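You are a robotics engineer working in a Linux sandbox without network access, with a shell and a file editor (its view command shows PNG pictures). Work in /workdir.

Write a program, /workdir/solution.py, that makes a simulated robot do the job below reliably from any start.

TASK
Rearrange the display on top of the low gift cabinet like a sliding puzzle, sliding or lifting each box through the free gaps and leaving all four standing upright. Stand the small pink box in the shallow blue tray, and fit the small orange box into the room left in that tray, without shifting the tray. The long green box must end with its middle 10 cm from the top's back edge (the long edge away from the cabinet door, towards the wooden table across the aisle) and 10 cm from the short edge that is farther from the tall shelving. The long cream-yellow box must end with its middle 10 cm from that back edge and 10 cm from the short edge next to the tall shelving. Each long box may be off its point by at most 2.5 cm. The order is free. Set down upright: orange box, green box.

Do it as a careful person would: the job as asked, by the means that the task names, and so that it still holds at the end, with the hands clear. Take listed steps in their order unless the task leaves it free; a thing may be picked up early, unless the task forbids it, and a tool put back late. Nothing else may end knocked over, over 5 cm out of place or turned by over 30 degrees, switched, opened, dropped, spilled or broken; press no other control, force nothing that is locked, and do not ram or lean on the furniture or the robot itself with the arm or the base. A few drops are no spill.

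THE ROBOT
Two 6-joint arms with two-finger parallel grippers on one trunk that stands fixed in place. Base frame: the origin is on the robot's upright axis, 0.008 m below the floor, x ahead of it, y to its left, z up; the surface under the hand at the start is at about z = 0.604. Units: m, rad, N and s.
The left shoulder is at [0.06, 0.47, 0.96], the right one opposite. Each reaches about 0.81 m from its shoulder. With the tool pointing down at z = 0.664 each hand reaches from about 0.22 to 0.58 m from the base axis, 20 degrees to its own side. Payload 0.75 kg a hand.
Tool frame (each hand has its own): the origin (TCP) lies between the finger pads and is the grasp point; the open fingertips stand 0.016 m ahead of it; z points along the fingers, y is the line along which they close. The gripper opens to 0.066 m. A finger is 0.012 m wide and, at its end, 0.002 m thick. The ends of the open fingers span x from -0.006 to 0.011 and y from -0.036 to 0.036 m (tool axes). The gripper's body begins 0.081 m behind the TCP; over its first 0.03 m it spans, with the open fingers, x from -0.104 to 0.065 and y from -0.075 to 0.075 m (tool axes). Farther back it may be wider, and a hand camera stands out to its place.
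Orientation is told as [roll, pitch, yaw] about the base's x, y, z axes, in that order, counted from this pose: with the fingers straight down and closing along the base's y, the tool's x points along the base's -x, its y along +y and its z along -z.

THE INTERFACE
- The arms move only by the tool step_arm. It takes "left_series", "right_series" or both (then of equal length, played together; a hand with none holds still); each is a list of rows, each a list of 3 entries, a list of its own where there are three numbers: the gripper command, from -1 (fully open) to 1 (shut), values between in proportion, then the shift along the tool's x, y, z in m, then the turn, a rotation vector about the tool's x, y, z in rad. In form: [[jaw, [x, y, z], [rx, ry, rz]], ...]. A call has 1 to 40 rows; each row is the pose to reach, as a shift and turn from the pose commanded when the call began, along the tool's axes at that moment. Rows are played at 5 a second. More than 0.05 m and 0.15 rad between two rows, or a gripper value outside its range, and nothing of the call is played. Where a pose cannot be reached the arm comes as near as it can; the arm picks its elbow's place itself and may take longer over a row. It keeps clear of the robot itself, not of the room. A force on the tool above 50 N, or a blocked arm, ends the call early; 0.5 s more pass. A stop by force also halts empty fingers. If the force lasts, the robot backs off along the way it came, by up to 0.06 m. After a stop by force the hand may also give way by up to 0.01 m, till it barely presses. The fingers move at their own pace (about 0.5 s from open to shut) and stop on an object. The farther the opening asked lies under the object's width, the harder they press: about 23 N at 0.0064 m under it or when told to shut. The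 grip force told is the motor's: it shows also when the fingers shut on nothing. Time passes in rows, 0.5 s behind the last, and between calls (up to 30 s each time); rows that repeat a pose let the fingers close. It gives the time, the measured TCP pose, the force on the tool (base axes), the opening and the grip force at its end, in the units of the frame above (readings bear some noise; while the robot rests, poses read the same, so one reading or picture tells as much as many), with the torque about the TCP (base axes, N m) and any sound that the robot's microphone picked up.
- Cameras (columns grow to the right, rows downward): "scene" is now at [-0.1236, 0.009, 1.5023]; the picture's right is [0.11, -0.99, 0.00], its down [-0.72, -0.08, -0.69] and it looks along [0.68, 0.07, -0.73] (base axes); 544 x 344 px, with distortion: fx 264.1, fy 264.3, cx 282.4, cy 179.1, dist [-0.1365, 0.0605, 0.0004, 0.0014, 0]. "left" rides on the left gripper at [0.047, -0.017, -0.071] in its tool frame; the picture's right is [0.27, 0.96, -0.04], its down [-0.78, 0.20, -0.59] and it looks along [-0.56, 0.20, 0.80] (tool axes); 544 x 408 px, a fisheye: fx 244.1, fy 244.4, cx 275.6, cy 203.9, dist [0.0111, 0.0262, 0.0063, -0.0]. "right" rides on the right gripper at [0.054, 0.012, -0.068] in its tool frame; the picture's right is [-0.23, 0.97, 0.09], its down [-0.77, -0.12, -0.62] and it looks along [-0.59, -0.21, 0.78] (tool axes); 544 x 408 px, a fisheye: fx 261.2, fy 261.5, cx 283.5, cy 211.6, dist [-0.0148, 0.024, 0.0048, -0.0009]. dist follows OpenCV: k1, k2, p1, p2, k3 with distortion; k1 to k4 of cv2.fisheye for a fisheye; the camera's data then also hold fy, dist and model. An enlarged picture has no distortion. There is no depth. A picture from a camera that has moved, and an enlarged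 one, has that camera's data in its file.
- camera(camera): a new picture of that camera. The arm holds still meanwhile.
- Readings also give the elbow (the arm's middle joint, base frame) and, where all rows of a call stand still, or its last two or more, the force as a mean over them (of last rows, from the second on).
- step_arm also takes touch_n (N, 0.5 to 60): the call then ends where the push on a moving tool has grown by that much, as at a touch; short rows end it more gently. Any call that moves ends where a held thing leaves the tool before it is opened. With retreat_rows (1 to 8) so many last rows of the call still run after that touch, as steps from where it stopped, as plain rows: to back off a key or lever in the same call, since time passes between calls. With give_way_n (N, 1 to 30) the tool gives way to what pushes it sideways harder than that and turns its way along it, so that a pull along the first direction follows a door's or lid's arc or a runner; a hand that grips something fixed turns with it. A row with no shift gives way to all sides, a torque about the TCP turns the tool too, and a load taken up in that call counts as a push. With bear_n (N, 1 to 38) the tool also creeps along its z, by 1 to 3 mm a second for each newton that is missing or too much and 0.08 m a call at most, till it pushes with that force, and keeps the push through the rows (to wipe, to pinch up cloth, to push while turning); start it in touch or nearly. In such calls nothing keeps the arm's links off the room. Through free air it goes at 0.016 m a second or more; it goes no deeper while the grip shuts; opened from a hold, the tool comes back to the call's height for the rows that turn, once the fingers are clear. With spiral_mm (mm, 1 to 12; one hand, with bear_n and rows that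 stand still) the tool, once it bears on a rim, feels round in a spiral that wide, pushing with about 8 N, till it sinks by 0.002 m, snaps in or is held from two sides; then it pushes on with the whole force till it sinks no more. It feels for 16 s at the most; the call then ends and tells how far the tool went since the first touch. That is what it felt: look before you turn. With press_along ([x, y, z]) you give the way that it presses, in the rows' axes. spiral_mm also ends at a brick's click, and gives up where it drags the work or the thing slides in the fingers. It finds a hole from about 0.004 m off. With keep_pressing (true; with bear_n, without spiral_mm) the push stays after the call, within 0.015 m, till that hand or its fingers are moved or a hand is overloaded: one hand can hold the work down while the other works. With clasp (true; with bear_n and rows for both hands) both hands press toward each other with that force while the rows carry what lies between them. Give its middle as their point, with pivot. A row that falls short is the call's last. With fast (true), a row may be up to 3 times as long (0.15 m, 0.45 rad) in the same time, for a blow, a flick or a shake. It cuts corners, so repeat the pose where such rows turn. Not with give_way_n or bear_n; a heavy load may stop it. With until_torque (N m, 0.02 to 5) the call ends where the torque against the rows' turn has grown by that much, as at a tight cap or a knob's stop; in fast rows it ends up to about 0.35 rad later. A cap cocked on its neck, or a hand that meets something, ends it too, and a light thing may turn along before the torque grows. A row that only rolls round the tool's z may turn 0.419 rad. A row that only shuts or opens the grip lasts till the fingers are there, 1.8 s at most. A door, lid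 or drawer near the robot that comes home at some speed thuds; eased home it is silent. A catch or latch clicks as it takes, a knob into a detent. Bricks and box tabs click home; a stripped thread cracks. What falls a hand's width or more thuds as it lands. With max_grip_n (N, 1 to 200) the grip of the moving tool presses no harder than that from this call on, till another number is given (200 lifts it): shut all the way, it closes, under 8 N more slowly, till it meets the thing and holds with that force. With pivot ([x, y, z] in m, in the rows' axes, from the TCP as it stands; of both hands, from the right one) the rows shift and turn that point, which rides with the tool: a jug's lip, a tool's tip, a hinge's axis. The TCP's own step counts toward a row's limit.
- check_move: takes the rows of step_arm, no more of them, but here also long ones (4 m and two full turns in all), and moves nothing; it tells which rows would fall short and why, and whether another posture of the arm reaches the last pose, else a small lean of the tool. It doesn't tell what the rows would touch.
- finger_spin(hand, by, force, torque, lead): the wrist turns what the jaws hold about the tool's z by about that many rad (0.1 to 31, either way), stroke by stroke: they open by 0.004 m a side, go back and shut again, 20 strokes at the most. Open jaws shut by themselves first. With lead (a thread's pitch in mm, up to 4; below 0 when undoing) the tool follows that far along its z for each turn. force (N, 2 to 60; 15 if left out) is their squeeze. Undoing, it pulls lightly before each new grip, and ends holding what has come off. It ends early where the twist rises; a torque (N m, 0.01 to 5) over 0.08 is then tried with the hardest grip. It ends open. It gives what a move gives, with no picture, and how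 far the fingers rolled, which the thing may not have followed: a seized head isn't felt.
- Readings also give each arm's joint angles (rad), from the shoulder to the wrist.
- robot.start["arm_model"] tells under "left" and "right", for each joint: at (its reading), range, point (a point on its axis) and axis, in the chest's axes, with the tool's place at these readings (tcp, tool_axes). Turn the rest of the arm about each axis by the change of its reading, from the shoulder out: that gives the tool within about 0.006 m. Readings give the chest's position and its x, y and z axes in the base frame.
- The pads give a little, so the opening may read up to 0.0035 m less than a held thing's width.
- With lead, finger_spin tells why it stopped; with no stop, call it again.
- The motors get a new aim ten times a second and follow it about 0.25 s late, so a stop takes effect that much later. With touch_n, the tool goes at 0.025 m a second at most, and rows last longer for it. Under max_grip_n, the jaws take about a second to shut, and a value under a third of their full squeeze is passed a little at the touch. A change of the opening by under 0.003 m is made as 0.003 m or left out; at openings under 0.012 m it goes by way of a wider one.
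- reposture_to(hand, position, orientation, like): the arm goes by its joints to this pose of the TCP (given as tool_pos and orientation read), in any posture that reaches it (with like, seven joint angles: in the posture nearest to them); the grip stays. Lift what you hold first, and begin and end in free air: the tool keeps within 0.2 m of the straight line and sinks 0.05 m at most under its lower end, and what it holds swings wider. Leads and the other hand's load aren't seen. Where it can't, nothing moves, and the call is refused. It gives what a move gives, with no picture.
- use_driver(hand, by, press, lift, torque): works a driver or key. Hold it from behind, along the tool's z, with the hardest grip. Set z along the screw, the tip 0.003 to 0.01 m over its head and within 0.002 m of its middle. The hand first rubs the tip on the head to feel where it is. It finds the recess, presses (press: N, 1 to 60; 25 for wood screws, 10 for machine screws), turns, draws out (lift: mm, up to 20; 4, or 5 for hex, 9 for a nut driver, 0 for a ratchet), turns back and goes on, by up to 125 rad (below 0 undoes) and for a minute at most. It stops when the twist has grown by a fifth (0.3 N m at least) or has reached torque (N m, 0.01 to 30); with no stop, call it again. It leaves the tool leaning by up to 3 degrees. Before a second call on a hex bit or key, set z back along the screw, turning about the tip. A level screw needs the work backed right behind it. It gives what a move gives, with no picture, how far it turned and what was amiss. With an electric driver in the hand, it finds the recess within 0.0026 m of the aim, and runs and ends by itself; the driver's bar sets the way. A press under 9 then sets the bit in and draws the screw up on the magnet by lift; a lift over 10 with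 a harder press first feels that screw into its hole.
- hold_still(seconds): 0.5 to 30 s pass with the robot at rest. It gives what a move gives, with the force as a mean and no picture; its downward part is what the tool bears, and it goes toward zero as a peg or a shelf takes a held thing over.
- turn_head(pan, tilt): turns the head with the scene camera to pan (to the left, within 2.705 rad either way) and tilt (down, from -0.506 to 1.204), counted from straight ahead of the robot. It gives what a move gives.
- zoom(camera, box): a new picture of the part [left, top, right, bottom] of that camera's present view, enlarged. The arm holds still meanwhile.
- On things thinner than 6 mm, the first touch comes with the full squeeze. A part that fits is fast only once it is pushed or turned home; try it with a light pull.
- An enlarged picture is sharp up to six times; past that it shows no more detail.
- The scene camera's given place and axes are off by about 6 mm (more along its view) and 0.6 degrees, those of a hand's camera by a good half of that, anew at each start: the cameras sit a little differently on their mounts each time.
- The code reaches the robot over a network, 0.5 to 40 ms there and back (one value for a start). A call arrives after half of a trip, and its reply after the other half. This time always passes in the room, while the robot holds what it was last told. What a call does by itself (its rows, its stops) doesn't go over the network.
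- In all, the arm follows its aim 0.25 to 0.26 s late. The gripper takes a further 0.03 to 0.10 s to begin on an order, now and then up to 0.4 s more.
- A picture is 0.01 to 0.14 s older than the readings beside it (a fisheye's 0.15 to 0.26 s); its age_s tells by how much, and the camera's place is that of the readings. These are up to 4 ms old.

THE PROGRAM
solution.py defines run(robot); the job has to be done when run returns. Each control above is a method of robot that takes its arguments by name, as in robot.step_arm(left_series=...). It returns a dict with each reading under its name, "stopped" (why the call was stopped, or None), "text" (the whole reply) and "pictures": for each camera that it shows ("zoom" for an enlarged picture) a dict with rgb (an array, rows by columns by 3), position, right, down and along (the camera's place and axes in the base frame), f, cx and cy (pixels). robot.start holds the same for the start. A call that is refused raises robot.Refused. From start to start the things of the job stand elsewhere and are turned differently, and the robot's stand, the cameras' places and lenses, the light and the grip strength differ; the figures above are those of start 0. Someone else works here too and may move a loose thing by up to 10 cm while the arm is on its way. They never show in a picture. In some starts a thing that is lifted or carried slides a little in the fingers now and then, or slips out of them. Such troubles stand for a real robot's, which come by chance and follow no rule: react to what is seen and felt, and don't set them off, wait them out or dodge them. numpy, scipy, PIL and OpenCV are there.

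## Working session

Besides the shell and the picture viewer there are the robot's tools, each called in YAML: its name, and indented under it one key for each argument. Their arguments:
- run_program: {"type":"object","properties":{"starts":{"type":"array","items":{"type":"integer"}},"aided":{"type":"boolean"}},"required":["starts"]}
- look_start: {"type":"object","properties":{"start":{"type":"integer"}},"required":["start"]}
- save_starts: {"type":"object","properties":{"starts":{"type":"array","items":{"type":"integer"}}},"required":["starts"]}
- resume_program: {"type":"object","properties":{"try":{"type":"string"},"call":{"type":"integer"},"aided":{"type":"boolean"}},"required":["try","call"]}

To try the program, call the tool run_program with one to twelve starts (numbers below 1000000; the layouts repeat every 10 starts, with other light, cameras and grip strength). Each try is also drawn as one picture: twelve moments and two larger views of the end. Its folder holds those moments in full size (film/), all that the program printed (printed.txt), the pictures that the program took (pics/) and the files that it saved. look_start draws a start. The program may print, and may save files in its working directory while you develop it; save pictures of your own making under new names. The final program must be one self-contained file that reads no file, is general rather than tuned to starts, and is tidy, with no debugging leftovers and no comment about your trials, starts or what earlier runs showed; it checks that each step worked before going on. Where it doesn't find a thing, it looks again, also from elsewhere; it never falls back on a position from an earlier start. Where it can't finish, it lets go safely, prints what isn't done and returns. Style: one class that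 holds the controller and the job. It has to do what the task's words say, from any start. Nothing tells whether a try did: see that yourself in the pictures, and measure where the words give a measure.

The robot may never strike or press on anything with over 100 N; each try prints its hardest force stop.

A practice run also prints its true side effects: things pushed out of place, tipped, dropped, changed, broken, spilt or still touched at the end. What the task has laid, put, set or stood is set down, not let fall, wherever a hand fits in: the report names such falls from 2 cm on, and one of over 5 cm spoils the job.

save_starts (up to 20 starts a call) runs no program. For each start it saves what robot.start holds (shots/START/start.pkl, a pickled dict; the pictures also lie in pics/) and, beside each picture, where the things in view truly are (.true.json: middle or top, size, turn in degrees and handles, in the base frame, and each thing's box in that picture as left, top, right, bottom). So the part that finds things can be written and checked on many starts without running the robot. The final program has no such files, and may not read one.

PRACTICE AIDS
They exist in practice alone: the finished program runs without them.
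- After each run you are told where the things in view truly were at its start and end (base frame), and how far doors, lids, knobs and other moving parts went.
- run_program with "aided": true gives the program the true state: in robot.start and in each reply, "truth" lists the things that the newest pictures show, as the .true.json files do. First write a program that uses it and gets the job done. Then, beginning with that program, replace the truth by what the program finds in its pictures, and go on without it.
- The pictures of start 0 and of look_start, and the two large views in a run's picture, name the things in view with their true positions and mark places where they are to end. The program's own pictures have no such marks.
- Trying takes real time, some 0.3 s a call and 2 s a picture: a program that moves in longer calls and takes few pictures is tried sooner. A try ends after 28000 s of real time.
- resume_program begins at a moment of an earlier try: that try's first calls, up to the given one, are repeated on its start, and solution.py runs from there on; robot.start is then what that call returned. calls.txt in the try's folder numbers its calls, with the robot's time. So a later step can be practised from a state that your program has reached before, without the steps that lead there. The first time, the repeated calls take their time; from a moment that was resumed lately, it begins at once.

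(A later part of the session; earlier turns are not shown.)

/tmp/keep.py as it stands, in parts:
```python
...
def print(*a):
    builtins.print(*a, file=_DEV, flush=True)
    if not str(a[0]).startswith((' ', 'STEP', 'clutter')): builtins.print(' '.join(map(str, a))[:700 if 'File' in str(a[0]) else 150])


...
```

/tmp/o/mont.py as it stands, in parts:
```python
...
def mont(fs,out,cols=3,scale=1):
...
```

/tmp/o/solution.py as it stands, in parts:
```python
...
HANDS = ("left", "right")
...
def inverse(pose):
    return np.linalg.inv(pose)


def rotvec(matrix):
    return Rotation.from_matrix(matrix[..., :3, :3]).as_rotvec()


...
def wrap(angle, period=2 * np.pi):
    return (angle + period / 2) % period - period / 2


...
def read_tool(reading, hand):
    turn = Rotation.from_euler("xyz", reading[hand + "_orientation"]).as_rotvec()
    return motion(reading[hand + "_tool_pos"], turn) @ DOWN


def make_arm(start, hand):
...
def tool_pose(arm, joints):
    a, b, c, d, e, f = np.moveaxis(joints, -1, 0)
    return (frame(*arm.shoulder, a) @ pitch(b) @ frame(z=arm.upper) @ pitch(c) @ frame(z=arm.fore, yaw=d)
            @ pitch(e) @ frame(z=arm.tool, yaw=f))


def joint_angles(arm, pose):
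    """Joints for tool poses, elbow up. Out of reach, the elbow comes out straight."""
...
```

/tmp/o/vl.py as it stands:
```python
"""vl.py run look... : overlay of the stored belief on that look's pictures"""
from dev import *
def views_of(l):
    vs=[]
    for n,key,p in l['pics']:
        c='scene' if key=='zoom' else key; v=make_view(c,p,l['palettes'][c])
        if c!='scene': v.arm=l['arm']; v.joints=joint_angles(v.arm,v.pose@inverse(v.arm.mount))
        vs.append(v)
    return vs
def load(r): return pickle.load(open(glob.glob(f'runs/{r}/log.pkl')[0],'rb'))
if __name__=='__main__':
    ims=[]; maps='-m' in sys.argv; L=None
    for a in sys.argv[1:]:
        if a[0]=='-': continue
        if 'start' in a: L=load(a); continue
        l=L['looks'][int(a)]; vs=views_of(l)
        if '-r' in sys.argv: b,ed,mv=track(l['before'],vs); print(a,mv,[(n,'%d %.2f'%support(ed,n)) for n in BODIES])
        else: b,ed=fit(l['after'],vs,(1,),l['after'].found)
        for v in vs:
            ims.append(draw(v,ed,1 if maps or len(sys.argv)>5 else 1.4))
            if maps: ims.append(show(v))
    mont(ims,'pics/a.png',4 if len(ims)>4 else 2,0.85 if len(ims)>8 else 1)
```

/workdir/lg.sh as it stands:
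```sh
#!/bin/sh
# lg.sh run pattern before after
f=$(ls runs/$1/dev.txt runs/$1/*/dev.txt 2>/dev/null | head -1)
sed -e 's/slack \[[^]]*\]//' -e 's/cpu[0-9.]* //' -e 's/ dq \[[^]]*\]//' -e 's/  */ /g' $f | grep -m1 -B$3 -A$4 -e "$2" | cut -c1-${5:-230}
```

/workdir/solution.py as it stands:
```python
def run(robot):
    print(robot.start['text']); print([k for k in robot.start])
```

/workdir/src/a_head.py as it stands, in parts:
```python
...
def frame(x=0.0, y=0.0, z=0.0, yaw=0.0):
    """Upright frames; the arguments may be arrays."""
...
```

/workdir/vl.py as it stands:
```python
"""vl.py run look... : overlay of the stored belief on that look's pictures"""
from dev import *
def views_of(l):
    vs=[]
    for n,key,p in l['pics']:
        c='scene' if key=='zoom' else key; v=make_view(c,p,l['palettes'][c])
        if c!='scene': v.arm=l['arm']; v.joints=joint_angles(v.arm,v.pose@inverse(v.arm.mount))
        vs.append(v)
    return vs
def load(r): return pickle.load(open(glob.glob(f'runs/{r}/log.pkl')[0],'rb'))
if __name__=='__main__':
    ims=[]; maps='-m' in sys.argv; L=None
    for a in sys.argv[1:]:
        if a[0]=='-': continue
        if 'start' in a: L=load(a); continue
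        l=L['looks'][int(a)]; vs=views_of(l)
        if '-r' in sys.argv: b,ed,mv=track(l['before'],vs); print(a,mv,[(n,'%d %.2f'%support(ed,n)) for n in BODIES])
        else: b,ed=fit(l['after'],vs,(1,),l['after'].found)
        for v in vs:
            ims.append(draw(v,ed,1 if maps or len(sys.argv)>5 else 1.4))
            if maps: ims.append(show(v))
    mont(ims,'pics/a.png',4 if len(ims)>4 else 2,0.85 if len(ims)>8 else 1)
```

```bash
cd /workdir && export OMP_NUM_THREADS=1 && cp /tmp/keep.py solution.py && cat > t14.py <<'E'
from vl import *
import re
np.set_printoptions(precision=2)
D=[]
for r in sorted(glob.glob('runs/013_start*')+glob.glob('runs/015_start*')):
    L=load(r[5:]); F={int(m[1]):eval(m[2]) for m in re.finditer(r'drive #(\d+) .* F (\[.*\])',open(glob.glob(r+'/printed.txt')[0]).read()+''.join(open(f).read() for f in glob.glob(r+'/dev.txt')))}
    for d in L['drives']:
        if r[5:] in ('015_start12','015_start22','015_start16') and d['n']>90: continue
        if not d['free']: continue
        arm=make_arm(L['start'],d['hand']); T=tool_pose(arm,d['q']+1e-5*np.eye(7,6,-1))
        J=np.c_[(T[1:,:3,3]-T[0,:3,3]),rotvec(T[1:]@inverse(T[0]))]*1e5
        D.append(dict(r=r[5:],J=J,e=wrap(d['cmd']-d['q']),F=np.array(F[d['n']]),**d))
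pickle.dump(D,open('/tmp/D.pkl','wb'))
def test(name,G):
    A=np.vstack([G(d['J'])*d['e'] for d in D]); y=np.concatenate([d['F'] for d in D])
    k=np.linalg.lstsq(A,y,rcond=None)[0]; print(name,k,'res %.2f of %.2f'%(np.std(A@k-y),np.std(y)))
test('pos all',lambda J: np.linalg.pinv(J[:,:3]))
test('pos 3',lambda J: np.c_[np.linalg.inv(J[:3,:3]),np.zeros((3,3))])
for lam in (0,.01,.02,.03,.05,.1): test('full %g'%lam,lambda J: np.linalg.solve(J.T@J+lam**2*np.eye(6),J.T)[:3])
D.sort(key=lambda d:-np.linalg.norm(d['F']))
for d in D[:14]: print(d['r'],d['n'],d['held'],d['F'],d['q'][[1,2,4]],(d['e']*1e3).round(),((d['q']-d['q0'])*1e3).round()[[1,2,4]])
E
python3 t14.py
```

```text
pos all [ -64.5  -105.18 -430.62   74.36 -382.06    0.  ] res 4.69 of 9.45
pos 3 [ -64.62  -89.04 -252.59    0.      0.      0.  ] res 5.41 of 9.45
full 0 [ -96.33  -82.74 -173.43  -57.13  135.46   48.32] res 5.09 of 9.45
full 0.01 [ -96.55  -83.2  -174.86  -57.39  135.29   48.46] res 5.09 of 9.45
full 0.02 [ -97.16  -84.55 -179.09  -58.14  134.73   48.84] res 5.08 of 9.45
full 0.03 [ -98.1   -86.69 -185.97  -59.36  133.65   49.37] res 5.08 of 9.45
full 0.05 [-100.63  -92.71 -206.79  -63.44  129.14   50.54] res 5.07 of 9.45
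full 0.1 [-108.86 -111.93 -291.14  -89.39   99.57   52.11] res 5.21 of 9.45
015_start15 33 orange [ 17.6 -24.4 -12.7] [1.26 0.77 1.  ] [ -1. -59.  -1.  -4.   7.  -2.] [-93.  44.  36.]
013_start13 138 cream [ 23.   15.1 -16.8] [1.27 0.92 0.97] [ -1. -61.  -1.  -0.  -4.   1.] [ -9.  10. -11.]
013_start16 204 None [-30.5 -10.1  -2.5] [1.09 0.55 1.23] [  4.  -2. -20.   6.   4.   5.] [ 1155. -1705.   300.]
015_start25 37 orange [ 17.8 -21.4 -14. ] [1.26 0.86 0.94] [  0. -56.  -8.  -5.  14.  -0.] [-93.  50.  22.]
013_start15 64 orange [ 24.1 -13.7 -14.1] [1.22 0.96 0.72] [  3. -59.   2.  -9.  -7.   9.] [-22.  47. -49.]
013_start14 34 pink [ 29.2  -2.4 -10.4] [1.18 0.78 1.19] [ -0. -56.  -5.   1.   6.  -1.] [-61.   9.  45.]
015_start25 25 None [ 19.1 -23.7  -6.2] [1.08 0.84 1.11] [  3. -53.   2.  -9.  -5.  -2.] [-15.  48. -40.]
015_start14 63 orange [ 28.7   3.8 -11.2] [1.15 0.84 1.01] [  0. -56.  -5.   1.   9.  -1.] [-76.   8.  55.]
015_start14 57 None [29.3  3.2 -8.5] [1.21 0.84 0.95] [  2. -50.  -6.  -2.   0.  -0.] [-11.   7. -14.]
015_start24 60 None [28.9  4.6 -8.6] [1.22 0.82 0.96] [ -1. -60.  12.  -1.  -3.  -1.] [-4.  6. -5.]
015_start21 78 orange [ 15.6 -20.2 -14.6] [1.32 0.89 0.68] [  4. -58.   5.   3.  -4.   0.] [-2.  0. -5.]
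015_start27 75 cream [ 19.5  13.6 -16.9] [1.27 0.93 0.53] [ -1. -73.   6.   7.  -2.  -3.] [-3.  3. -2.]
013_start14 62 orange [ 26.8   4.5 -10.5] [1.15 0.84 0.99] [ -1. -55.  -8.   1.  10.   0.] [-66.  12.  40.]
013_start14 50 None [-28.7  -4.8  -0.9] [1.02 0.77 1.21] [  2.  -5. -16.   0.   3.  -8.] [ 411. -709.  152.]
```

```bash
cd /workdir && export OMP_NUM_THREADS=1 && python3 - <<'E'
from vl import *
np.set_printoptions(precision=2)
D=pickle.load(open('/tmp/D.pkl','rb')); S=load('015_start16')['start']; A={h:make_arm(S,h) for h in HANDS}
def tau(d,back):
    T=tool_pose(A[d['hand']],d['q']+1e-5*np.eye(4,6,-1))@frame(z=-back); return (T[1:,:3,3]-T[0,:3,3])*1e5@d['F']
for back in (0,.1,.15,.2):
    print('back',back)
    for s1 in (-1,1):
        for s2 in (-1,1):
            for held in (0,1):
                t=np.array([tau(d,back) for d in D if len(d['path'])>2 and bool(d['held'])==held and (d['path'][-1]-d['path'][-3])[1]*s1>.005 and (d['path'][-1]-d['path'][-3])[2]*s2>.005])
                if len(t)>3: print('  lean',s1,'bend',s2,'held',held,len(t),t.mean(0)[1:],t.std(0)[1:])
    print(tau(dict(hand='right',q=np.array([0.291,1.198,0.684,0.253,1.151,2.44]),F=np.array([30.2,8.6,-26.6])),back))
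E
```

```text
back 0
  lean -1 bend -1 held 0 67 [4.57 2.67] [0.95 1.26]
  lean -1 bend 1 held 0 64 [ 0.12 -4.3 ] [0.33 0.82]
  lean -1 bend 1 held 1 81 [ 2.44 -3.51] [1.1  1.08]
  lean 1 bend -1 held 0 148 [0.32 4.27] [1.11 1.32]
  lean 1 bend -1 held 1 86 [2.48 6.09] [1.14 1.39]
  lean 1 bend 1 held 0 37 [-3.13 -2.49] [0.72 0.93]
[-1.69 10.35 -0.72]
back 0.1
  lean -1 bend -1 held 0 67 [4.45 2.56] [0.67 0.91]
  lean -1 bend 1 held 0 64 [ 1.54 -2.88] [0.29 0.62]
  lean -1 bend 1 held 1 81 [ 3.83 -2.13] [0.93 0.76]
  lean 1 bend -1 held 0 148 [-1.09  2.86] [0.6  0.79]
  lean 1 bend -1 held 1 86 [0.64 4.24] [0.81 1.  ]
  lean 1 bend 1 held 0 37 [-2.82 -2.17] [0.51 0.67]
[-0.96 13.07  2.  ]
back 0.15
  lean -1 bend -1 held 0 67 [4.4 2.5] [0.57 0.74]
  lean -1 bend 1 held 0 64 [ 2.25 -2.17] [0.34 0.53]
  lean -1 bend 1 held 1 81 [ 4.52 -1.44] [0.91 0.64]
  lean 1 bend -1 held 0 148 [-1.8   2.15] [0.4  0.56]
  lean 1 bend -1 held 1 86 [-0.28  3.32] [0.69 0.82]
  lean 1 bend 1 held 0 37 [-2.66 -2.01] [0.43 0.54]
[-0.6  14.43  3.36]
back 0.2
  lean -1 bend -1 held 0 67 [4.34 2.44] [0.5  0.58]
  lean -1 bend 1 held 0 64 [ 2.96 -1.46] [0.41 0.45]
  lean -1 bend 1 held 1 81 [ 5.21 -0.75] [0.92 0.56]
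  lean 1 bend -1 held 0 148 [-2.5   1.45] [0.34 0.38]
  lean 1 bend -1 held 1 86 [-1.21  2.4 ] [0.63 0.67]
  lean 1 bend 1 held 0 37 [-2.5  -1.86] [0.39 0.42]
[-0.24 15.79  4.72]
```

```bash
cd /workdir && export OMP_NUM_THREADS=1 && ls runs/015_start16/film | head -20 && python3 - <<'E'
from vl import *
L=load('015_start16')
ims=[]
for k in (15,17,18):
    for n,key,p in L['looks'][k]['pics']: ims.append(np.array(p['rgb']))
ims+= [np.array(p['rgb']) for n,key,p in L['pics'] if key=='scene'][-2:]
mont(ims,'pics/a.png',4,0.9)
E
```

```text
00_0s.png
01_12s.png
02_30s.png
03_49s.png
04_79s.png
05_110s.png
06_142s.png
07_177s.png
08_224s.png
09_271s.png
10_342s.png
11_425s.png
```

View /workdir/pics/a.png

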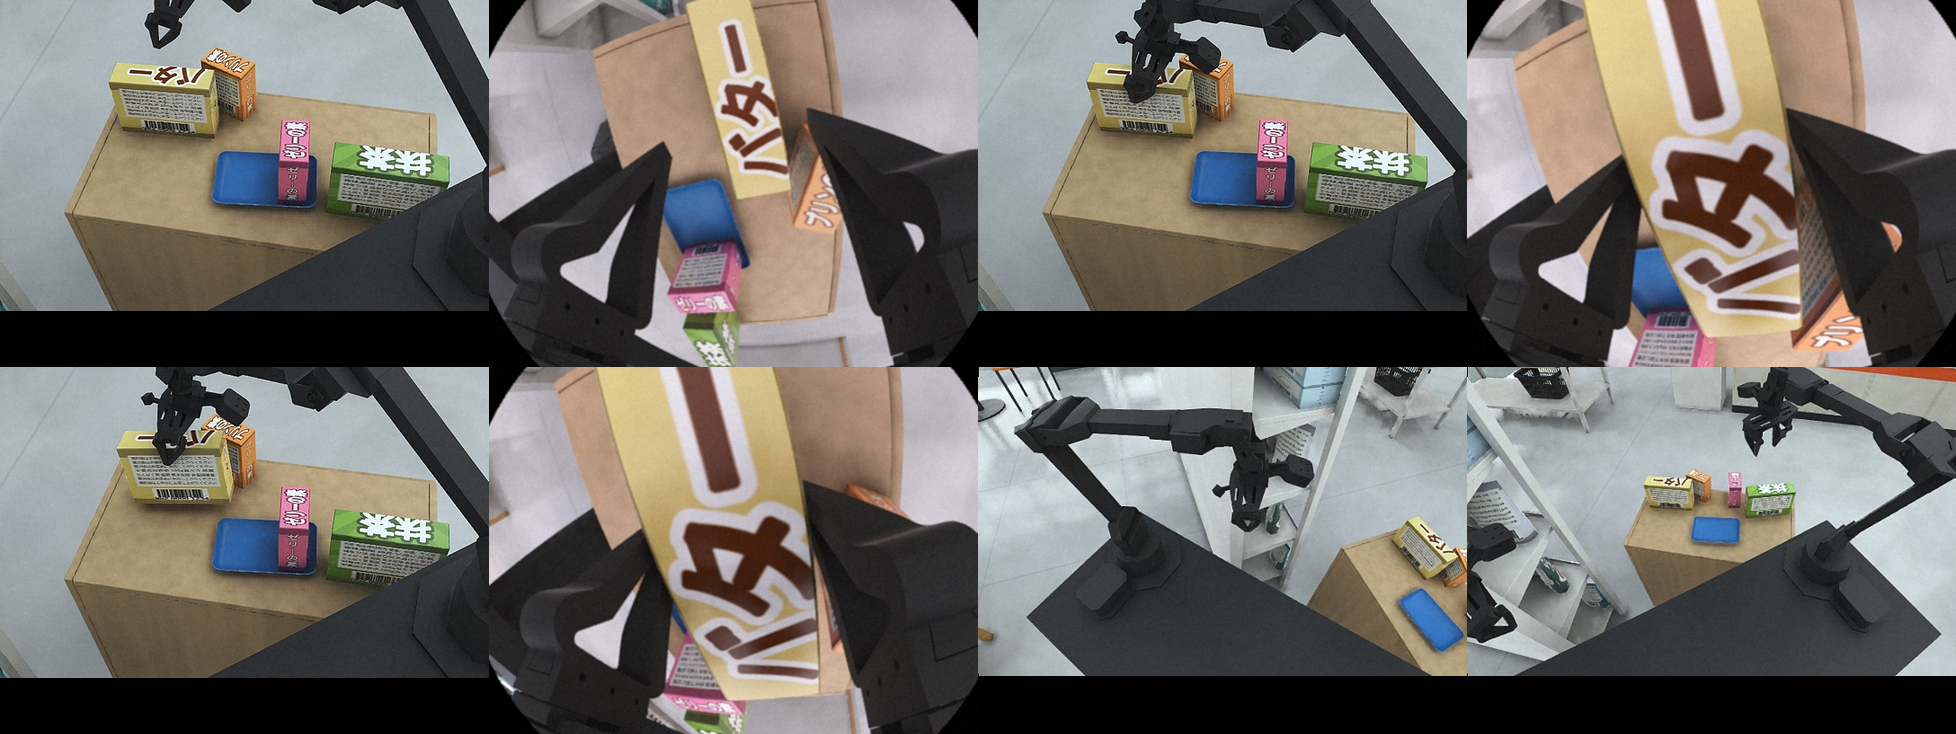

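```bash
cd /workdir && export OMP_NUM_THREADS=1 && python3 - <<'E'
from vl import *
L=load('015_start16'); cmd=L['looks'][17]['arm'].command
S=L['start']; a=make_arm(S,'right')
src=''.join(open(f).read() for f in sorted(glob.glob('src/[a-c]_*.py')))
src+='''
def run(robot):
    np.set_printoptions(precision=1,suppress=True,linewidth=200)
    arm=SimpleNamespace(shoulder=np.array(%r),upper=%r,fore=%r,tool=%r); cmd=np.array(%r); q=joint_angles(arm,cmd)
    for dq in [(-.03,0)]+[(-.02,0)]*7+[(0,.01),(0,.01),(0,-.02),(0,-.02),(.03,0),(.03,0),(.02,0),(.02,0)]:
        q[1:3]+=dq; q[4]-=sum(dq)*.5; new=tool_pose(arm,q); s=inverse(cmd)@new; row=[1,s[:3,3].tolist(),rotvec(s).tolist()]
        r=robot.step_arm(right_series=[row]*3); cmd=new; m=joint_angles(arm,read_tool(r,'right'))
        T=tool_pose(arm,m+1e-5*np.eye(4,6,-1))@frame(z=-.2); tau=(T[1:,:3,3]-T[0,:3,3])*1e5@r['right_force']
        print(dq,(m*1e3).round()[1:3],((q-m)*1e3).round()[[1,2,4]],r['right_force'],tau[1:],r['stopped'] and 'STOP')
        if r['stopped']: cmd=read_tool(r,'right'); q=m
'''%(a.shoulder.tolist(),float(a.upper),float(a.fore),float(a.tool),cmd.tolist())
open('solution.py','w').write(src)
E
```

```text
(no output)
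```

resume_program:
  try: "015_start16"
  call: 87

```text
start 16: the program ran to its end; ended at 135 s after 16 calls; force stops 0; side effects: butter biscuits is still touched; picture: runs/017_start16/film.png
truly, at the start (base frame, m): jelly mix box middle [0.538, -0.484, 0.713], turned -29.0 degrees; coin dish middle [0.43, -0.337, 0.661], turned -123.0 degrees; pudding mix box middle [0.632, -0.369, 0.713], turned 29.0 degrees; butter biscuits box middle [0.645, -0.245, 0.718], turned 54.0 degrees; gift cabinet top top [0.478, -0.356, 0.654], turned 51.0 degrees; matcha wafers box middle [0.418, -0.567, 0.718], turned 68.0 degrees
truly, at the end (base frame, m): jelly mix box middle [0.403, -0.377, 0.717], turned -33.0 degrees; coin dish middle [0.43, -0.337, 0.661], turned -123.0 degrees; pudding mix box middle [0.632, -0.369, 0.713], turned 29.0 degrees; butter biscuits box middle [0.651, -0.238, 0.759], turned 55.0 degrees; gift cabinet top top [0.478, -0.356, 0.654], turned 51.0 degrees; matcha wafers box middle [0.287, -0.482, 0.718], turned 51.0 degrees
truly, parts that move: gift cabinet door turns from 0 (shut) to 105 (open) degrees: 0 at the start, 0 to 0 on the way, 0 at the end
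(-0.03, 0) [1248.  689.] [-31. -10.   6.] [-6.0, -2.7, -3.5] [2.1 1.7] None
(-0.02, 0) [1247.  689.] [-51. -10.   2.] [-1.5, -1.1, -7.7] [4.4 2.3] None
(-0.02, 0) [1245.  688.] [-69.  -9.   4.] [18.3, 5.9, -13.9] [7.8 1.9] None
(-0.02, 0) [1230.  686.] [-74.  -7.  -1.] [2.9, 0.5, -13.7] [7.8 3.6] None
(-0.02, 0) [1208.  686.] [-72.  -7.  -1.] [4.3, 1.5, -12.7] [7.3 3.2] None
(-0.02, 0) [1179.  694.] [-63. -15.   8.] [35.0, 10.3, -11.1] [ 7.3 -0.1] None
(-0.02, 0) [1163.  698.] [-66. -18.   5.] [14.3, 4.3, -11.6] [7.1 2.1] None
(-0.02, 0) [1141.  693.] [-64. -14.   5.] [26.9, 6.9, -9.5] [6.8 0.6] None
(0, 0.01) [1142.  692.] [-65.  -3.  -2.] [24.5, 6.7, -9.3] [6.5 0.7] None
(0, 0.01) [1140.  714.] [-64. -15.   5.] [34.1, 9.5, -9.6] [ 7.  -0.2] None
(0, -0.02) [1140.  694.] [-63. -15.   1.] [-4.3, -0.6, -11.1] [6.1 3.5] None
(0, -0.02) [1140.  671.] [-64. -12.   1.] [-4.9, -2.1, -11.2] [6.1 3.6] None
(0.03, 0) [1140.  671.] [-33. -11.  -6.] [-15.8, -5.7, -3.1] [0.8 2.1] None
(0.03, 0) [1157.  666.] [-20.  -6.  -9.] [-24.3, -7.5, -0.9] [-0.7  2.2] None
(0.02, 0) [1175.  663.] [-18.  -3.  -8.] [-12.0, -3.4, 2.5] [-1.9  0.3] None
(0.02, 0) [1191.  666.] [-15.  -7.  -6.] [-5.3, -0.3, 2.6] [-1.6 -0.3] None
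```

```bash
cd /workdir && export OMP_NUM_THREADS=1 && cp /tmp/keep.py solution.py && python3 - <<'E'
from vl import *
np.set_printoptions(precision=2)
D=pickle.load(open('/tmp/D.pkl','rb')); S=load('015_start16')['start']; A={h:make_arm(S,h) for h in HANDS}
def tau(d):
    T=tool_pose(A[d['hand']],d['q']+1e-5*np.eye(4,6,-1))@frame(z=-.2); return (T[1:,:3,3]-T[0,:3,3])*1e5@d['F']
out={}
for p,d in zip(D,D[1:]):
    if d['held'] and not p['held']:
        a=A[d['hand']]; T=tool_pose(a,d['q']); r=np.linalg.norm((T@frame(z=(0,-.2)))[:,:2,3]-a.shoulder[:2],axis=1)
        out.setdefault(d['r'],{})[d['held']]='%s r%.2f/%.2f t%.1f e%d z%d'%(d['held'][:3],*r,tau(d)[1],-d['e'][1]*1e3,1e3*(T-tool_pose(a,d['path'][-1]))[2,3])
for r in sorted(out,key=lambda r:r[-1]): print(r[2:3]+r[9:],' | '.join(out[r].get(n,'-') for n in ('cream','green','orange')))
E
```

```text
310 cre r0.45/0.43 t2.6 e54 z3 | gre r0.32/0.32 t4.5 e36 z3 | ora r0.53/0.50 t4.7 e52 z1
520 cre r0.44/0.43 t6.1 e55 z2 | gre r0.32/0.32 t4.4 e38 z1 | ora r0.53/0.50 t5.0 e47 z2
311 cre r0.50/0.47 t6.2 e60 z0 | gre r0.38/0.37 t5.2 e46 z0 | ora r0.49/0.44 t4.8 e44 z1
521 cre r0.49/0.47 t5.7 e55 z2 | gre r0.38/0.37 t5.0 e42 z3 | ora r0.50/0.44 t5.4 e44 z1
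312 cre r0.59/0.54 t7.2 e58 z4 | gre r0.35/0.35 t4.9 e43 z3 | -
512 - | gre r0.35/0.35 t5.2 e46 z1 | -
522 cre r0.59/0.53 t6.4 e59 z3 | gre r0.35/0.35 t5.4 e49 z0 | -
313 cre r0.44/0.45 t6.4 e58 z0 | gre r0.46/0.41 t5.8 e51 z2 | ora r0.46/0.52 t5.3 e49 z0
314 - | - | ora r0.59/0.55 t5.9 e54 z3
514 cre r0.52/0.52 t7.3 e62 z0 | gre r0.53/0.54 t6.5 e61 z1 | ora r0.58/0.55 t6.4 e56 z2
524 cre r0.52/0.52 t6.9 e62 z2 | gre r0.53/0.54 t7.3 e64 z0 | ora r0.58/0.55 t6.3 e54 z4
315 - | - | ora r0.59/0.56 t5.8 e53 z2
515 cre r0.49/0.47 t6.3 e57 z3 | gre r0.40/0.40 t5.8 e52 z0 | ora r0.59/0.56 t5.9 e58 z2
525 cre r0.48/0.46 t6.7 e55 z1 | gre r0.40/0.40 t5.9 e51 z0 | ora r0.60/0.55 t6.0 e55 z0
316 - | gre r0.37/0.37 t5.5 e44 z1 | -
516 - | gre r0.37/0.37 t5.1 e45 z2 | -
317 cre r0.59/0.53 t6.7 e61 z1 | gre r0.41/0.40 t5.7 e52 z1 | ora r0.48/0.42 t4.8 e49 z0
527 cre r0.59/0.53 t8.0 e65 z3 | gre r0.40/0.40 t5.7 e54 z0 | ora r0.48/0.42 t5.1 e50 z0
318 cre r0.40/0.39 t5.8 e48 z1 | gre r0.52/0.47 t6.9 e58 z1 | ora r0.43/0.36 t4.8 e45 z0
528 cre r0.40/0.40 t6.5 e68 z1 | gre r0.52/0.47 t6.7 e56 z2 | ora r0.44/0.41 t5.2 e50 z0
319 cre r0.56/0.52 t6.5 e60 z3 | gre r0.30/0.32 t4.9 e44 z0 | ora r0.48/0.49 t5.1 e49 z0
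529 cre r0.57/0.52 t6.4 e58 z4 | gre r0.30/0.32 t5.0 e41 z0 | ora r0.49/0.49 t5.5 e53 z0
```

```bash
cd /workdir && export OMP_NUM_THREADS=1 && cat > mkx.py <<'E'
from vl import *
L=load('015_start16'); cmd=L['looks'][17]['arm'].command
S=L['start']; a=make_arm(S,'right')
src=''.join(open(f).read() for f in sorted(glob.glob('src/[a-c]_*.py')))
src+='''
def run(robot):
    np.set_printoptions(precision=1,suppress=True,linewidth=200)
    arm=SimpleNamespace(shoulder=np.array(%r),upper=%r,fore=%r,tool=%r); cmd=np.array(%r); q=joint_angles(arm,cmd)
    for d1,d2,n,h in %s:
        rows=[]
        for i in range(n):
            q[1:3]+=(d1,d2); q[4]-=(d1+d2)*.8; new=tool_pose(arm,q); s=inverse(cmd)@new; rows.append([1,s[:3,3].tolist(),rotvec(s).tolist()])
        r=robot.step_arm(right_series=rows+rows[-1:]*h); cmd=new; m=joint_angles(arm,read_tool(r,'right'))
        T=tool_pose(arm,m+1e-5*np.eye(4,6,-1))@frame(z=-.2); tau=(T[1:,:3,3]-T[0,:3,3])*1e5@r['right_force']
        print(r['time'],d1,d2,n,(m*1e3).round()[1:3],((q-m)*1e3).round()[[1,2,4]],r['right_force'],tau[1:],r['stopped'] and r['stopped'][:17])
        if r['stopped']: cmd=read_tool(r,'right'); q=m
'''%(a.shoulder.tolist(),float(a.upper),float(a.fore),float(a.tool),cmd.tolist(),sys.argv[1])
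open('solution.py','w').write(src)
E
python3 mkx.py "[(-.02,0,3,0),(-.01,0,3,0),(0,0,1,0),(0,0,1,0),(-.005,0,8,0),(0,0,1,0),(-.01,0,4,0),(0,0,1,0),(-.02,0,3,0),(0,0,1,0),(.02,0,10,0),(0,.02,4,0),(-.02,0,3,0),(-.02,0,3,0),(0,0,1,0),(.02,0,5,0),(0,-.02,4,0),(-.02,0,3,0),(-.02,0,3,0),(0,0,1,0)]"
```

```text
(no output)
```

resume_program:
  try: "015_start16"
  call: 87

```text
start 16: the program ran to its end; ended at 141 s after 20 calls; force stops 0; side effects: butter biscuits was dropped, not set down; the hand isn't clear of butter biscuits; butter biscuits box was let fall 6 cm into its place; picture: runs/018_start16/film.png
truly, at the start (base frame, m): jelly mix box middle [0.538, -0.484, 0.713], turned -29.0 degrees; coin dish middle [0.43, -0.337, 0.661], turned -123.0 degrees; pudding mix box middle [0.632, -0.369, 0.713], turned 29.0 degrees; butter biscuits box middle [0.645, -0.245, 0.718], turned 54.0 degrees; gift cabinet top top [0.478, -0.356, 0.654], turned 51.0 degrees; matcha wafers box middle [0.418, -0.567, 0.718], turned 68.0 degrees
truly, at the end (base frame, m): jelly mix box middle [0.403, -0.377, 0.717], turned -33.0 degrees; coin dish middle [0.43, -0.337, 0.661], turned -123.0 degrees; pudding mix box middle [0.632, -0.369, 0.713], turned 29.0 degrees; butter biscuits box middle [0.636, -0.236, 0.718], turned 55.0 degrees; gift cabinet top top [0.478, -0.356, 0.654], turned 51.0 degrees; matcha wafers box middle [0.287, -0.482, 0.718], turned 51.0 degrees
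118.2 -0.02 0 3 [1246.  688.] [-60.  -9.   3.] [30.9, 8.0, -12.6] [6.9 0.1] None
119.3 -0.01 0 3 [1224.  690.] [-67. -11.   7.] [22.9, 7.0, -12.7] [7.3 1.2] None
120.0 0 0 1 [1221.  693.] [-64. -14.   8.] [25.7, 8.5, -13.1] [7.6 1. ] None
120.7 0 0 1 [1221.  693.] [-64. -14.   8.] [24.6, 7.0, -13.3] [7.7 1.2] None
122.9 -0.005 0 8 [1187.  689.] [-71. -10.  -2.] [0.7, -0.4, -13.4] [7.6 3.8] None
123.6 0 0 1 [1189.  686.] [-72.  -7.  -5.] [-0.8, -0.8, -13.1] [7.4 3.8] None
124.9 -0.01 0 4 [1148.  684.] [-71.  -4.  -7.] [22.2, 7.7, -10.4] [7.1 1.2] None
125.7 0 0 1 [1144.  685.] [-68.  -6.  -5.] [23.9, 6.7, -8.9] [6.3 0.7] None
127.5 -0.02 0 3 [1070.  682.] [-53.  -3.  -4.] [-13.9, -4.3, -1.7] [-0.4  1.3] stopped in row 3 
128.2 0 0 1 [1069.  684.] [ 1. -1.  0.] [-22.6, -5.4, -2.3] [-0.9  1.9] None
130.8 0.02 0 10 [1204.  673.] [66.  9. -5.] [-27.3, -10.2, 24.4] [-14.5  -4.4] None
132.2 0 0.02 4 [1188.  721.] [82. 41.  2.] [25.4, 6.6, 34.3] [-19.  -12.3] None
133.3 -0.02 0 3 [1173.  736.] [37. 26. 21.] [24.1, 7.8, 11.8] [-6.2 -5.9] None
134.4 -0.02 0 3 [1157.  748.] [-7. 14.  9.] [18.4, 5.6, 1.4] [-0.3 -2.3] None
135.2 0 0 1 [1156.  747.] [-6. 16.  2.] [9.9, 3.0, 1.6] [-0.6 -1.5] None
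136.7 0.02 0 5 [1165.  753.] [ 85.  10. -10.] [-24.5, -10.6, 30.9] [-17.9  -6. ] None
138.0 0 -0.02 4 [1197.  683.] [53. -1.  2.] [-24.0, -7.7, 19.1] [-11.4  -3.2] None
139.1 -0.02 0 3 [1192.  679.] [-2.  3. 11.] [8.3, 2.6, 1.4] [-0.6 -1.2] None
140.3 -0.02 0 3 [1164.  684.] [-34.  -2.   8.] [17.7, 4.6, -7.3] [4.9 0.6] None
141.0 0 0 1 [1161.  686.] [-31.  -4.   9.] [21.3, 5.7, -7.5] [5.2 0.4] None
```

```bash
cd /workdir && export OMP_NUM_THREADS=1 && sed -i "s/cmd=L\['looks'\]\[17\]\['arm'\].command/cmd=L['looks'][17]['arm'].command if len(sys.argv)<3 else tool_pose(L['looks'][17]['arm'],[d for d in L['drives'] if d['n']==int(sys.argv[2])][0]['cmd'])/; s/    for d1,d2,n,h in/    print([l for l in robot.start['text'].split(chr(10)) if 'right' in l])\n    for d1,d2,n,h in/" mkx.py && python3 mkx.py "[(0,0,1,0),(0,0,1,0),(0,0,5,0),(0,0,10,0),(.01,0,1,0),(.01,0,1,0),(.01,0,1,0),(-.01,0,2,0),(0,0,1,0)]" 93
```

```text
(no output)
```

resume_program:
  try: "015_start16"
  call: 93

```text
start 16: the program ran to its end; ended at 136 s after 9 calls; force stops 4, the hardest at 50 N; side effects: butter biscuits is still touched; picture: runs/019_start16/film.png
truly, at the start (base frame, m): jelly mix box middle [0.538, -0.484, 0.713], turned -29.0 degrees; coin dish middle [0.43, -0.337, 0.661], turned -123.0 degrees; pudding mix box middle [0.632, -0.369, 0.713], turned 29.0 degrees; butter biscuits box middle [0.645, -0.245, 0.718], turned 54.0 degrees; gift cabinet top top [0.478, -0.356, 0.654], turned 51.0 degrees; matcha wafers box middle [0.418, -0.567, 0.718], turned 68.0 degrees
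truly, at the end (base frame, m): jelly mix box middle [0.403, -0.377, 0.717], turned -33.0 degrees; coin dish middle [0.43, -0.337, 0.661], turned -123.0 degrees; pudding mix box middle [0.632, -0.369, 0.713], turned 29.0 degrees; butter biscuits box middle [0.615, -0.253, 0.744], turned 55.0 degrees; gift cabinet top top [0.478, -0.356, 0.654], turned 51.0 degrees; matcha wafers box middle [0.287, -0.482, 0.718], turned 51.0 degrees
['right_tool_pos: [0.616, -0.2558, 0.7873]', 'right_orientation: [-0.124, 0.23, -2.255]', 'right_force: [30.0, 9.5, -26.4]', 'right_mean force: [30.13, 8.75, -26.29]', 'right_ft_torque: [0.2, -0.42, -0.15]', 'right_finger_gap: 0.0525', 'right_grasp_force: 5.6', 'right_joint angles: [0.291, 1.0, 0.0, 0.881, 0.253, 1.15, 2.44]', 'right_elbow: [0.3329, -0.3882, 1.0722]', "right joints allow a turn about the tool's z of: [0.524, -5.411]"]
126.9 0 0 1 [1198.  682.] [-93. -24.  15.] [28.8, 8.4, -25.7] [15.3  4.6] None
127.6 0 0 1 [1198.  682.] [-93. -24.  15.] [30.2, 8.6, -27.2] [16.2  4.9] None
129.2 0 0 5 [1198.  682.] [-93. -24.  15.] [28.8, 9.4, -25.5] [15.2  4.5] None
131.7 0 0 10 [1198.  682.] [-93. -24.  15.] [30.7, 8.2, -25.8] [15.4  4.5] None
132.4 0.01 0 1 [1197.  682.] [-81. -24.   8.] [31.8, 8.7, -21.7] [13.1  3.2] None
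133.1 0.01 0 1 [1196.  676.] [-71. -19.   4.] [22.9, 6.8, -18.8] [11.3  3.3] None
133.9 0.01 0 1 [1197.  675.] [-62. -17.   9.] [26.4, 7.8, -16.3] [9.9 2.2] None
134.8 -0.01 0 2 [1196.  671.] [-81. -13.   8.] [20.8, 6.9, -21.7] [12.9  4.3] None
135.5 0 0 1 [1196.  671.] [-81. -13.   8.] [21.4, 6.7, -22.1] [13.2  4.4] None
```

```bash
cd /workdir && export OMP_NUM_THREADS=1 && sed -i "/robot.start\['text'\]/d" mkx.py && python3 mkx.py "[(.02,0,2,0),(.02,0,1,0),(.01,0,1,0),(.01,0,1,0),(.01,0,1,0),(.01,0,1,0),(.01,0,1,0),(.01,0,1,0),(-.02,0,2,0),(-.01,0,2,0),(-.01,0,2,0),(-.01,0,2,0),(-.01,0,2,0),(0,-.02,2,0),(0,-.02,2,0)]" 93
```

```text
(no output)
```

resume_program:
  try: "015_start16"
  call: 93

```text
start 16: the program ran to its end; ended at 139 s after 15 calls; force stops 0; side effects: butter biscuits is still touched; picture: runs/020_start16/film.png
truly, at the start (base frame, m): jelly mix box middle [0.538, -0.484, 0.713], turned -29.0 degrees; coin dish middle [0.43, -0.337, 0.661], turned -123.0 degrees; pudding mix box middle [0.632, -0.369, 0.713], turned 29.0 degrees; butter biscuits box middle [0.645, -0.245, 0.718], turned 54.0 degrees; gift cabinet top top [0.478, -0.356, 0.654], turned 51.0 degrees; matcha wafers box middle [0.418, -0.567, 0.718], turned 68.0 degrees
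truly, at the end (base frame, m): jelly mix box middle [0.403, -0.377, 0.717], turned -33.0 degrees; coin dish middle [0.43, -0.337, 0.661], turned -123.0 degrees; pudding mix box middle [0.632, -0.369, 0.713], turned 29.0 degrees; butter biscuits box middle [0.63, -0.25, 0.804], turned 56.0 degrees; gift cabinet top top [0.478, -0.356, 0.654], turned 51.0 degrees; matcha wafers box middle [0.287, -0.482, 0.718], turned 51.0 degrees
127.1 0.02 0 2 [1199.  680.] [-54. -22.  10.] [27.9, 8.0, -16.4] [9.9 2. ] None
128.1 0.02 0 1 [1196.  679.] [-31. -21.  12.] [-3.8, -0.4, -11.5] [6.5 3.6] None
128.8 0.01 0 1 [1195.  677.] [-20. -19.   5.] [-0.4, 0.0, -5.7] [3.2 1.7] None
129.6 0.01 0 1 [1194.  674.] [ -9. -16.   2.] [-14.5, -3.9, -3.6] [1.7 2.3] None
130.3 0.01 0 1 [1194.  675.] [  1. -17.   5.] [-16.8, -5.2, -1.4] [0.4 1.9] None
131.0 0.01 0 1 [1194.  673.] [ 11. -15.   4.] [-22.0, -7.3, 0.5] [-0.9  1.9] None
131.8 0.01 0 1 [1205.  671.] [ 10. -13.  -1.] [-26.3, -8.3, 1.0] [-1.1  2.2] None
132.5 0.01 0 1 [1218.  665.] [ 7. -7. -1.] [-22.4, -6.7, 2.1] [-1.5  1.5] None
133.4 -0.02 0 2 [1216.  663.] [-31.  -5.   6.] [-0.9, -0.3, -9.1] [5.2 2.7] None
134.4 -0.01 0 2 [1207.  660.] [-42.  -2.   5.] [30.0, 9.2, -11.1] [7.  0.4] None
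135.3 -0.01 0 2 [1180.  672.] [-35. -14.  15.] [33.0, 10.8, -9.0] [ 6.3 -0.3] None
136.2 -0.01 0 2 [1171.  668.] [-46. -10.   1.] [-0.7, 0.3, -13.1] [7.5 3.8] None
137.2 -0.01 0 2 [1140.  672.] [-35. -14.  16.] [31.2, 10.5, -8.9] [6.9 0.2] None
138.1 0 -0.02 2 [1140.  640.] [-35. -22.   9.] [-1.3, 0.2, -12.5] [7.1 3.7] None
139.0 0 -0.02 2 [1140.  593.] [-35. -15.   6.] [2.8, 0.9, -10.5] [6.3 3. ] None
```

```bash
cd /workdir && export OMP_NUM_THREADS=1 && sed -i "s/for d1,d2,n,h in/for d1,d2,n,w in/; s/q\[4\]-=(d1+d2)\*.8/q[4]-=(d1+d2)*.8+w/; s/rows+rows\[-1:\]\*h/rows/" mkx.py && python3 mkx.py "[(-.02,0,3,0),(-.01,0,4,0),(.015,-.02,8,0),(-.02,0,2,0),(-.008,0,5,0),(.012,-.02,8,0),(-.02,0,2,0),(-.008,0,5,0),(.012,0,8,.04),(-.02,0,2,0),(-.008,0,5,0),(.012,0,8,.04),(-.02,0,2,0),(-.008,0,5,0),(-.015,0,3,0),(-.02,0,3,0)]"
```

```text
(no output)
```

resume_program:
  try: "015_start16"
  call: 87

```text
start 16: the program ran to its end; ended at 140 s after 16 calls; force stops 2, the hardest at 50 N; side effects: butter biscuits is still touched; picture: runs/021_start16/film.png
truly, at the start (base frame, m): jelly mix box middle [0.538, -0.484, 0.713], turned -29.0 degrees; coin dish middle [0.43, -0.337, 0.661], turned -123.0 degrees; pudding mix box middle [0.632, -0.369, 0.713], turned 29.0 degrees; butter biscuits box middle [0.645, -0.245, 0.718], turned 54.0 degrees; gift cabinet top top [0.478, -0.356, 0.654], turned 51.0 degrees; matcha wafers box middle [0.418, -0.567, 0.718], turned 68.0 degrees
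truly, at the end (base frame, m): jelly mix box middle [0.403, -0.377, 0.717], turned -33.0 degrees; coin dish middle [0.43, -0.337, 0.661], turned -123.0 degrees; pudding mix box middle [0.632, -0.369, 0.713], turned 29.0 degrees; butter biscuits box middle [0.765, -0.218, 0.836], turned 50.0 degrees; gift cabinet top top [0.478, -0.356, 0.654], turned 51.0 degrees; matcha wafers box middle [0.287, -0.482, 0.718], turned 51.0 degrees
118.2 -0.02 0 3 [1246.  688.] [-60.  -9.   3.] [30.9, 8.0, -12.6] [6.9 0.1] None
119.5 -0.01 0 4 [1217.  689.] [-70. -10.   2.] [13.1, 3.7, -12.6] [7.3 2.2] None
121.6 0.015 -0.02 8 [1280.  533.] [-14. -13.  -5.] [-8.1, -3.3, 1.6] [-1.1  0.2] None
122.5 -0.02 0 2 [1282.  526.] [-55.  -6.  -3.] [-13.1, -4.2, -8.2] [4.6 3.4] None
124.1 -0.008 0 5 [1257.  523.] [-71.  -4.   6.] [31.4, 9.1, -11.6] [7.8 1.4] None
126.2 0.012 -0.02 8 [1310.  351.] [-27.   8. -17.] [-36.6, -11.5, -2.2] [-0.7  1.7] None
127.1 -0.02 0 2 [1309.  365.] [-67.  -6.  -2.] [6.1, 3.2, -10.4] [6.5 2.9] None
128.3 -0.008 0 5 [1305.  376.] [-103.  -17.   21.] [4.5, 1.4, 0.2] [ 0.1 -0.2] stopped in row 4 
130.5 0.012 0 8 [1401.  371.] [ -0.   6. -16.] [-31.7, -9.6, 2.7] [-1.3  1.2] None
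131.6 -0.02 0 2 [1401.  368.] [-40.   9.   2.] [28.8, 8.4, -9.1] [5.2 0.9] None
133.3 -0.008 0 5 [1400.  376.] [-79.   0.   9.] [16.7, 5.1, -1.6] [ 0.8 -0.6] stopped in row 5 
135.1 0.012 0 8 [1434.  413.] [  62.  -36. -137.] [11.5, 2.4, -0.6] [-0.1 -0.8] None
136.0 -0.02 0 2 [1437.  363.] [  19.   13. -156.] [-27.8, -9.3, -1.0] [1.4 2.3] None
137.5 -0.008 0 5 [1433.  282.] [ -17.   95. -197.] [-28.8, -8.4, -1.5] [0.9 1.7] None
138.6 -0.015 0 3 [1436.  181.] [ -65.  195. -246.] [-25.2, -6.4, -1.1] [-0.   0.7] None
139.8 -0.02 0 3 [1469.    0.] [-158.  376. -325.] [-10.5, -2.5, 0.4] [-0.9 -0.4] None
```

```bash
cd /workdir && cp /tmp/keep.py solution.py; ./lg.sh 015_start16 "drive #98" 0 130 200 | grep -v "stops so far" | sed -e 's/cab [0-9/]* tra [0-9/]* pin [0-9/]* ora [0-9/]* gre [0-9/]*//' | head -48
```

```text
 drive #98 r 2 DOWN err [ 6.6 0.3 14.5] F [-0.8, 0.1, -13.4]
 look19 #101 t131  cre 67/149 hand 66/198 HELD [1.4 0. ] depth 21.6 lean 12.2 side -1.4 twist 0.1 gap -0.1 
STEP cream right held lean 12 grasp [ 1.4 0. 107.1] goal [ 556.8 -135.5 650.4] 52 vias 0 cost 0.14
 drive #102 r 11 err [-0.2 -0.9 -0.4] F [-25.2, -15.6, -1.3]
 look20 #104 t135  cre 76/150 hand 74/160 HELD [ 1.7 -0.7] depth 20.5 lean 12.4 side -2.0 twist 0.2 gap -0.1 ERR cream [-4.2 1.6 0.2] tilt 2
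STEP cream right held lean 12 grasp [ 1.7 -0.7 108.2] goal [ 556.9 -135.4 650.1] 52 vias 0 cost 0.00
 drive #105 r 3 err [-3.1 -1.1 -1.7] F [-4.4, -2.1, 2.3]
 drive #106 r 1 err [-1.1 -0.5 -1.4] F [-3.9, -2.4, -9.2]
 look21 #108 t138  cre 78/147 hand 81/127 HELD [ 1.9 -1. ] depth 20.3 lean 12.3 side -2.1 twist 0.3 gap -0.1 ERR cream [-4.1 1.5 0.5] tilt 1
 drive #109 r 1 err [ 0.4 0.4 -1.7] F [-20.5, -11.4, 0.9]
 drive #110 r 1 DOWN err [0.4 0.4 2.3] F [-11.2, -5.8, 4.3]
 jaws #111 64.9 -> 64.8, 0.1 N
 drive #112 r 10 err [ 1. -1. 1.6] F [-0.8, -1.3, -9.3]
 look22 #114 t146  cre 77/176 hand 84/300 
STEP orange right free lean 10 grasp [ 0. 0. 99.4] goal [ 453. -292.3 653.9] -32 vias 2 cost 1.18
 drive #115 r 9 err [ 1.2 -0.3 5.3] F [30.8, 3.9, -1.8]
 look23 #117 t149  cre 86/167 hand 91/336 
STEP orange right free lean 10 grasp [ 0. 0. 99.4] goal [ 452.8 -292.3 654. ] -32 vias 2 cost 0.94
 jaws #118 62.7 -> 64.8, 0.0 N
 drive #119 r 6 err [0.4 0.5 2.7] F [4.4, 0.0, 5.9]
 drive #120 r 1 err [-0.3 0.2 -1.6] F [-24.6, -2.6, 2.7]
 look24 #122 t154  cre 77/144 hand 88/354 
 drive #123 r 5 err [-0.5 -0.1 0.1] F [-2.9, -0.5, 5.1]
 look25 #125 t156  cre 77/129 hand 92/292 
 jaws #126 0.0 -> 40.9, 5.1 N
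 drive #127 r 3 err [ 1.4 -0.4 1.9] F [16.5, 1.9, -10.5]
 look26 #129 t161  cre 77/138 hand 90/274 HELD [-0.7 -0.1] depth 20.4 lean 10.1 side -0.1 twist 0.1 gap -6.8 
STEP orange right held lean 10 grasp [-0.7 -0.1 97.1] goal [ 453. -292.3 653.8] -32 vias 2 cost 0.73
 drive #131 r 66 err [116.3 -54.4 1.4] F [9.0, 2.3, -8.9]
 look27 #133 t169  cre 76/150 hand 89/285 HELD [-0.8 -0.4] depth 20.8 lean 9.7 side -0.0 twist 0.0 gap -6.8 
STEP orange right held lean 10 grasp [-0.8 -0.4 96.7] goal [ 453. -292.3 653.8] 148 vias 0 cost 0.95
 drive #134 r 32 err [212. -12.1 11.5] F [-28.7, -6.7, 0.6]
 look28 #136 t172  cre 82/128 hand 94/250 HELD [-0.9 -0.1] depth 20.8 lean 9.9 side 0.1 twist 0.0 gap -6.8 
 drive #137 r 4 err [ 93.2 -39.3 36.2] F [30.4, 3.3, -4.0]
 drive #138 r 13 err [ 92.2 -40.6 34.9] F [30.5, 4.5, -4.7]
 drive #139 r 13 err [ 90.7 -43.7 32.7] F [30.1, 4.4, -4.6]
 drive #140 r 13 err [ 89.7 -47. 33.2] F [31.8, 2.4, -3.7]
Trouble: the right hand doesn't get to its aim
 drive #141 r 4 DOWN err [ -0.8 -3.1 -53.5] F [30.5, 3.2, -6.4]
 look29 #144 t179  cre 61/146 hand 53/299 HELD [-3.8 -0. ] depth 22.6 lean 6.5 side 0.1 twist 0.1 gap -6.8 ERR orange [ 1.2 5.6 -23.7] tilt 11
STEP orange right held lean 7 grasp [-3.8 -0. 94.9] goal [ 455.7 -287.8 654.7] 148 vias 2 cost 1.15
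 drive #146 r 63 err [192.6 -79.8 23.8] F [-21.5, -1.8, 1.2]
 look30 #148 t187  cre 85/76 hand 67/249 HELD [-5.3 0.7] depth 11.7 lean 2.4 side 0.3 twist 0.1 gap -6.8 ERR orange [ -1.1 10.6 -30.5] tilt 9
 drive #149 r 4 err [103.2 -3.2 113.6] F [-21.6, -1.7, 0.1]
 drive #150 r 4 err [ 91.8 -8.9 109.1] F [13.3, -0.5, 0.3]
 drive #151 r 5 err [ 84.4 -12.1 109.3] F [-19.8, 1.2, -1.5]
 drive #152 r 6 err [ 81.3 -14.9 109.1] F [-0.4, 1.0, -2.7]
Trouble: the right hand doesn't get to its aim
```

```bash
cd /workdir && ./lg.sh 015_start28 "Trouble" 6 16 200 | grep -v "stops so far" | sed -e 's/cab [0-9/]* tra [0-9/]* pin [0-9/]* ora [0-9/]*//'
```

```text
 drive #81 l 6 err [-0.4 -0.3 -0.6] F [-11.0, 8.9, 5.7]
 look16 #83 t117  gre 90/157 cre 78/104 hand 82/246 
 drive #84 l 5 err [-1.6 0.2 0.3] F [-10.8, 9.4, 7.7]
 look17 #86 t120  gre 90/150 cre 76/94 hand 81/196 
 jaws #87 0.0 -> 42.0, 6.4 N
 TEXT 88 stopped in row 5 (left hand): the held thing left the tool; the commanded pose is now the measured one
Trouble: step_arm stopped: stopped in row 5 (left hand): the held thing left the tool; the commanded pose is now the measured one
 jaws #89 59.0 -> 58.8, 0.0 N
 drive #90 l 7 DOWN err [ 5.4 -3.3 17.3] F [0.0, -0.8, -8.2]
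 look18 #93 t131  gre 82/141 cre 78/107 hand 78/271 
STEP green left free lean 20 grasp [ 0. 0. 96.5] goal [507.5 100.4 585. ] 91 vias 0 cost 0.72
 drive #94 l 32 err [0.3 1.5 0.8] F [13.3, -9.8, -5.4]
 look19 #96 t139  gre 87/165 cre 75/73 hand 82/166 
STEP green left free lean 20 grasp [ 0. 0. 96.5] goal [508.4 99.6 585.1] 91 vias 0 cost 0.53
 jaws #97 62.9 -> 62.6, 0.0 N
 drive #98 l 6 err [-1.1 0.1 -1.2] F [-10.6, 7.5, 7.7]
 look20 #100 t144  gre 89/186 cre 80/73 hand 88/167 
 drive #101 l 5 err [-1.5 -0.4 0.2] F [-10.6, 6.7, 8.6]
 look21 #103 t146  gre 90/161 cre 78/73 hand 88/136 
 jaws #104 0.0 -> 42.3, 6.5 N
 drive #105 l 3 err [ 1.9 -0.3 2.7] F [14.9, -8.6, -16.0]
 look22 #107 t151  gre 89/153 cre 78/73 hand 86/122 HELD [-0.4 -0.5] depth 17.7 lean 19.9 side 0.5 twist 0.1 gap -5.6 
STEP green left held lean 20 grasp [-0.4 -0.5 96.9] goal [508.6 99.8 585. ] 91 vias 0 cost 0.08
```

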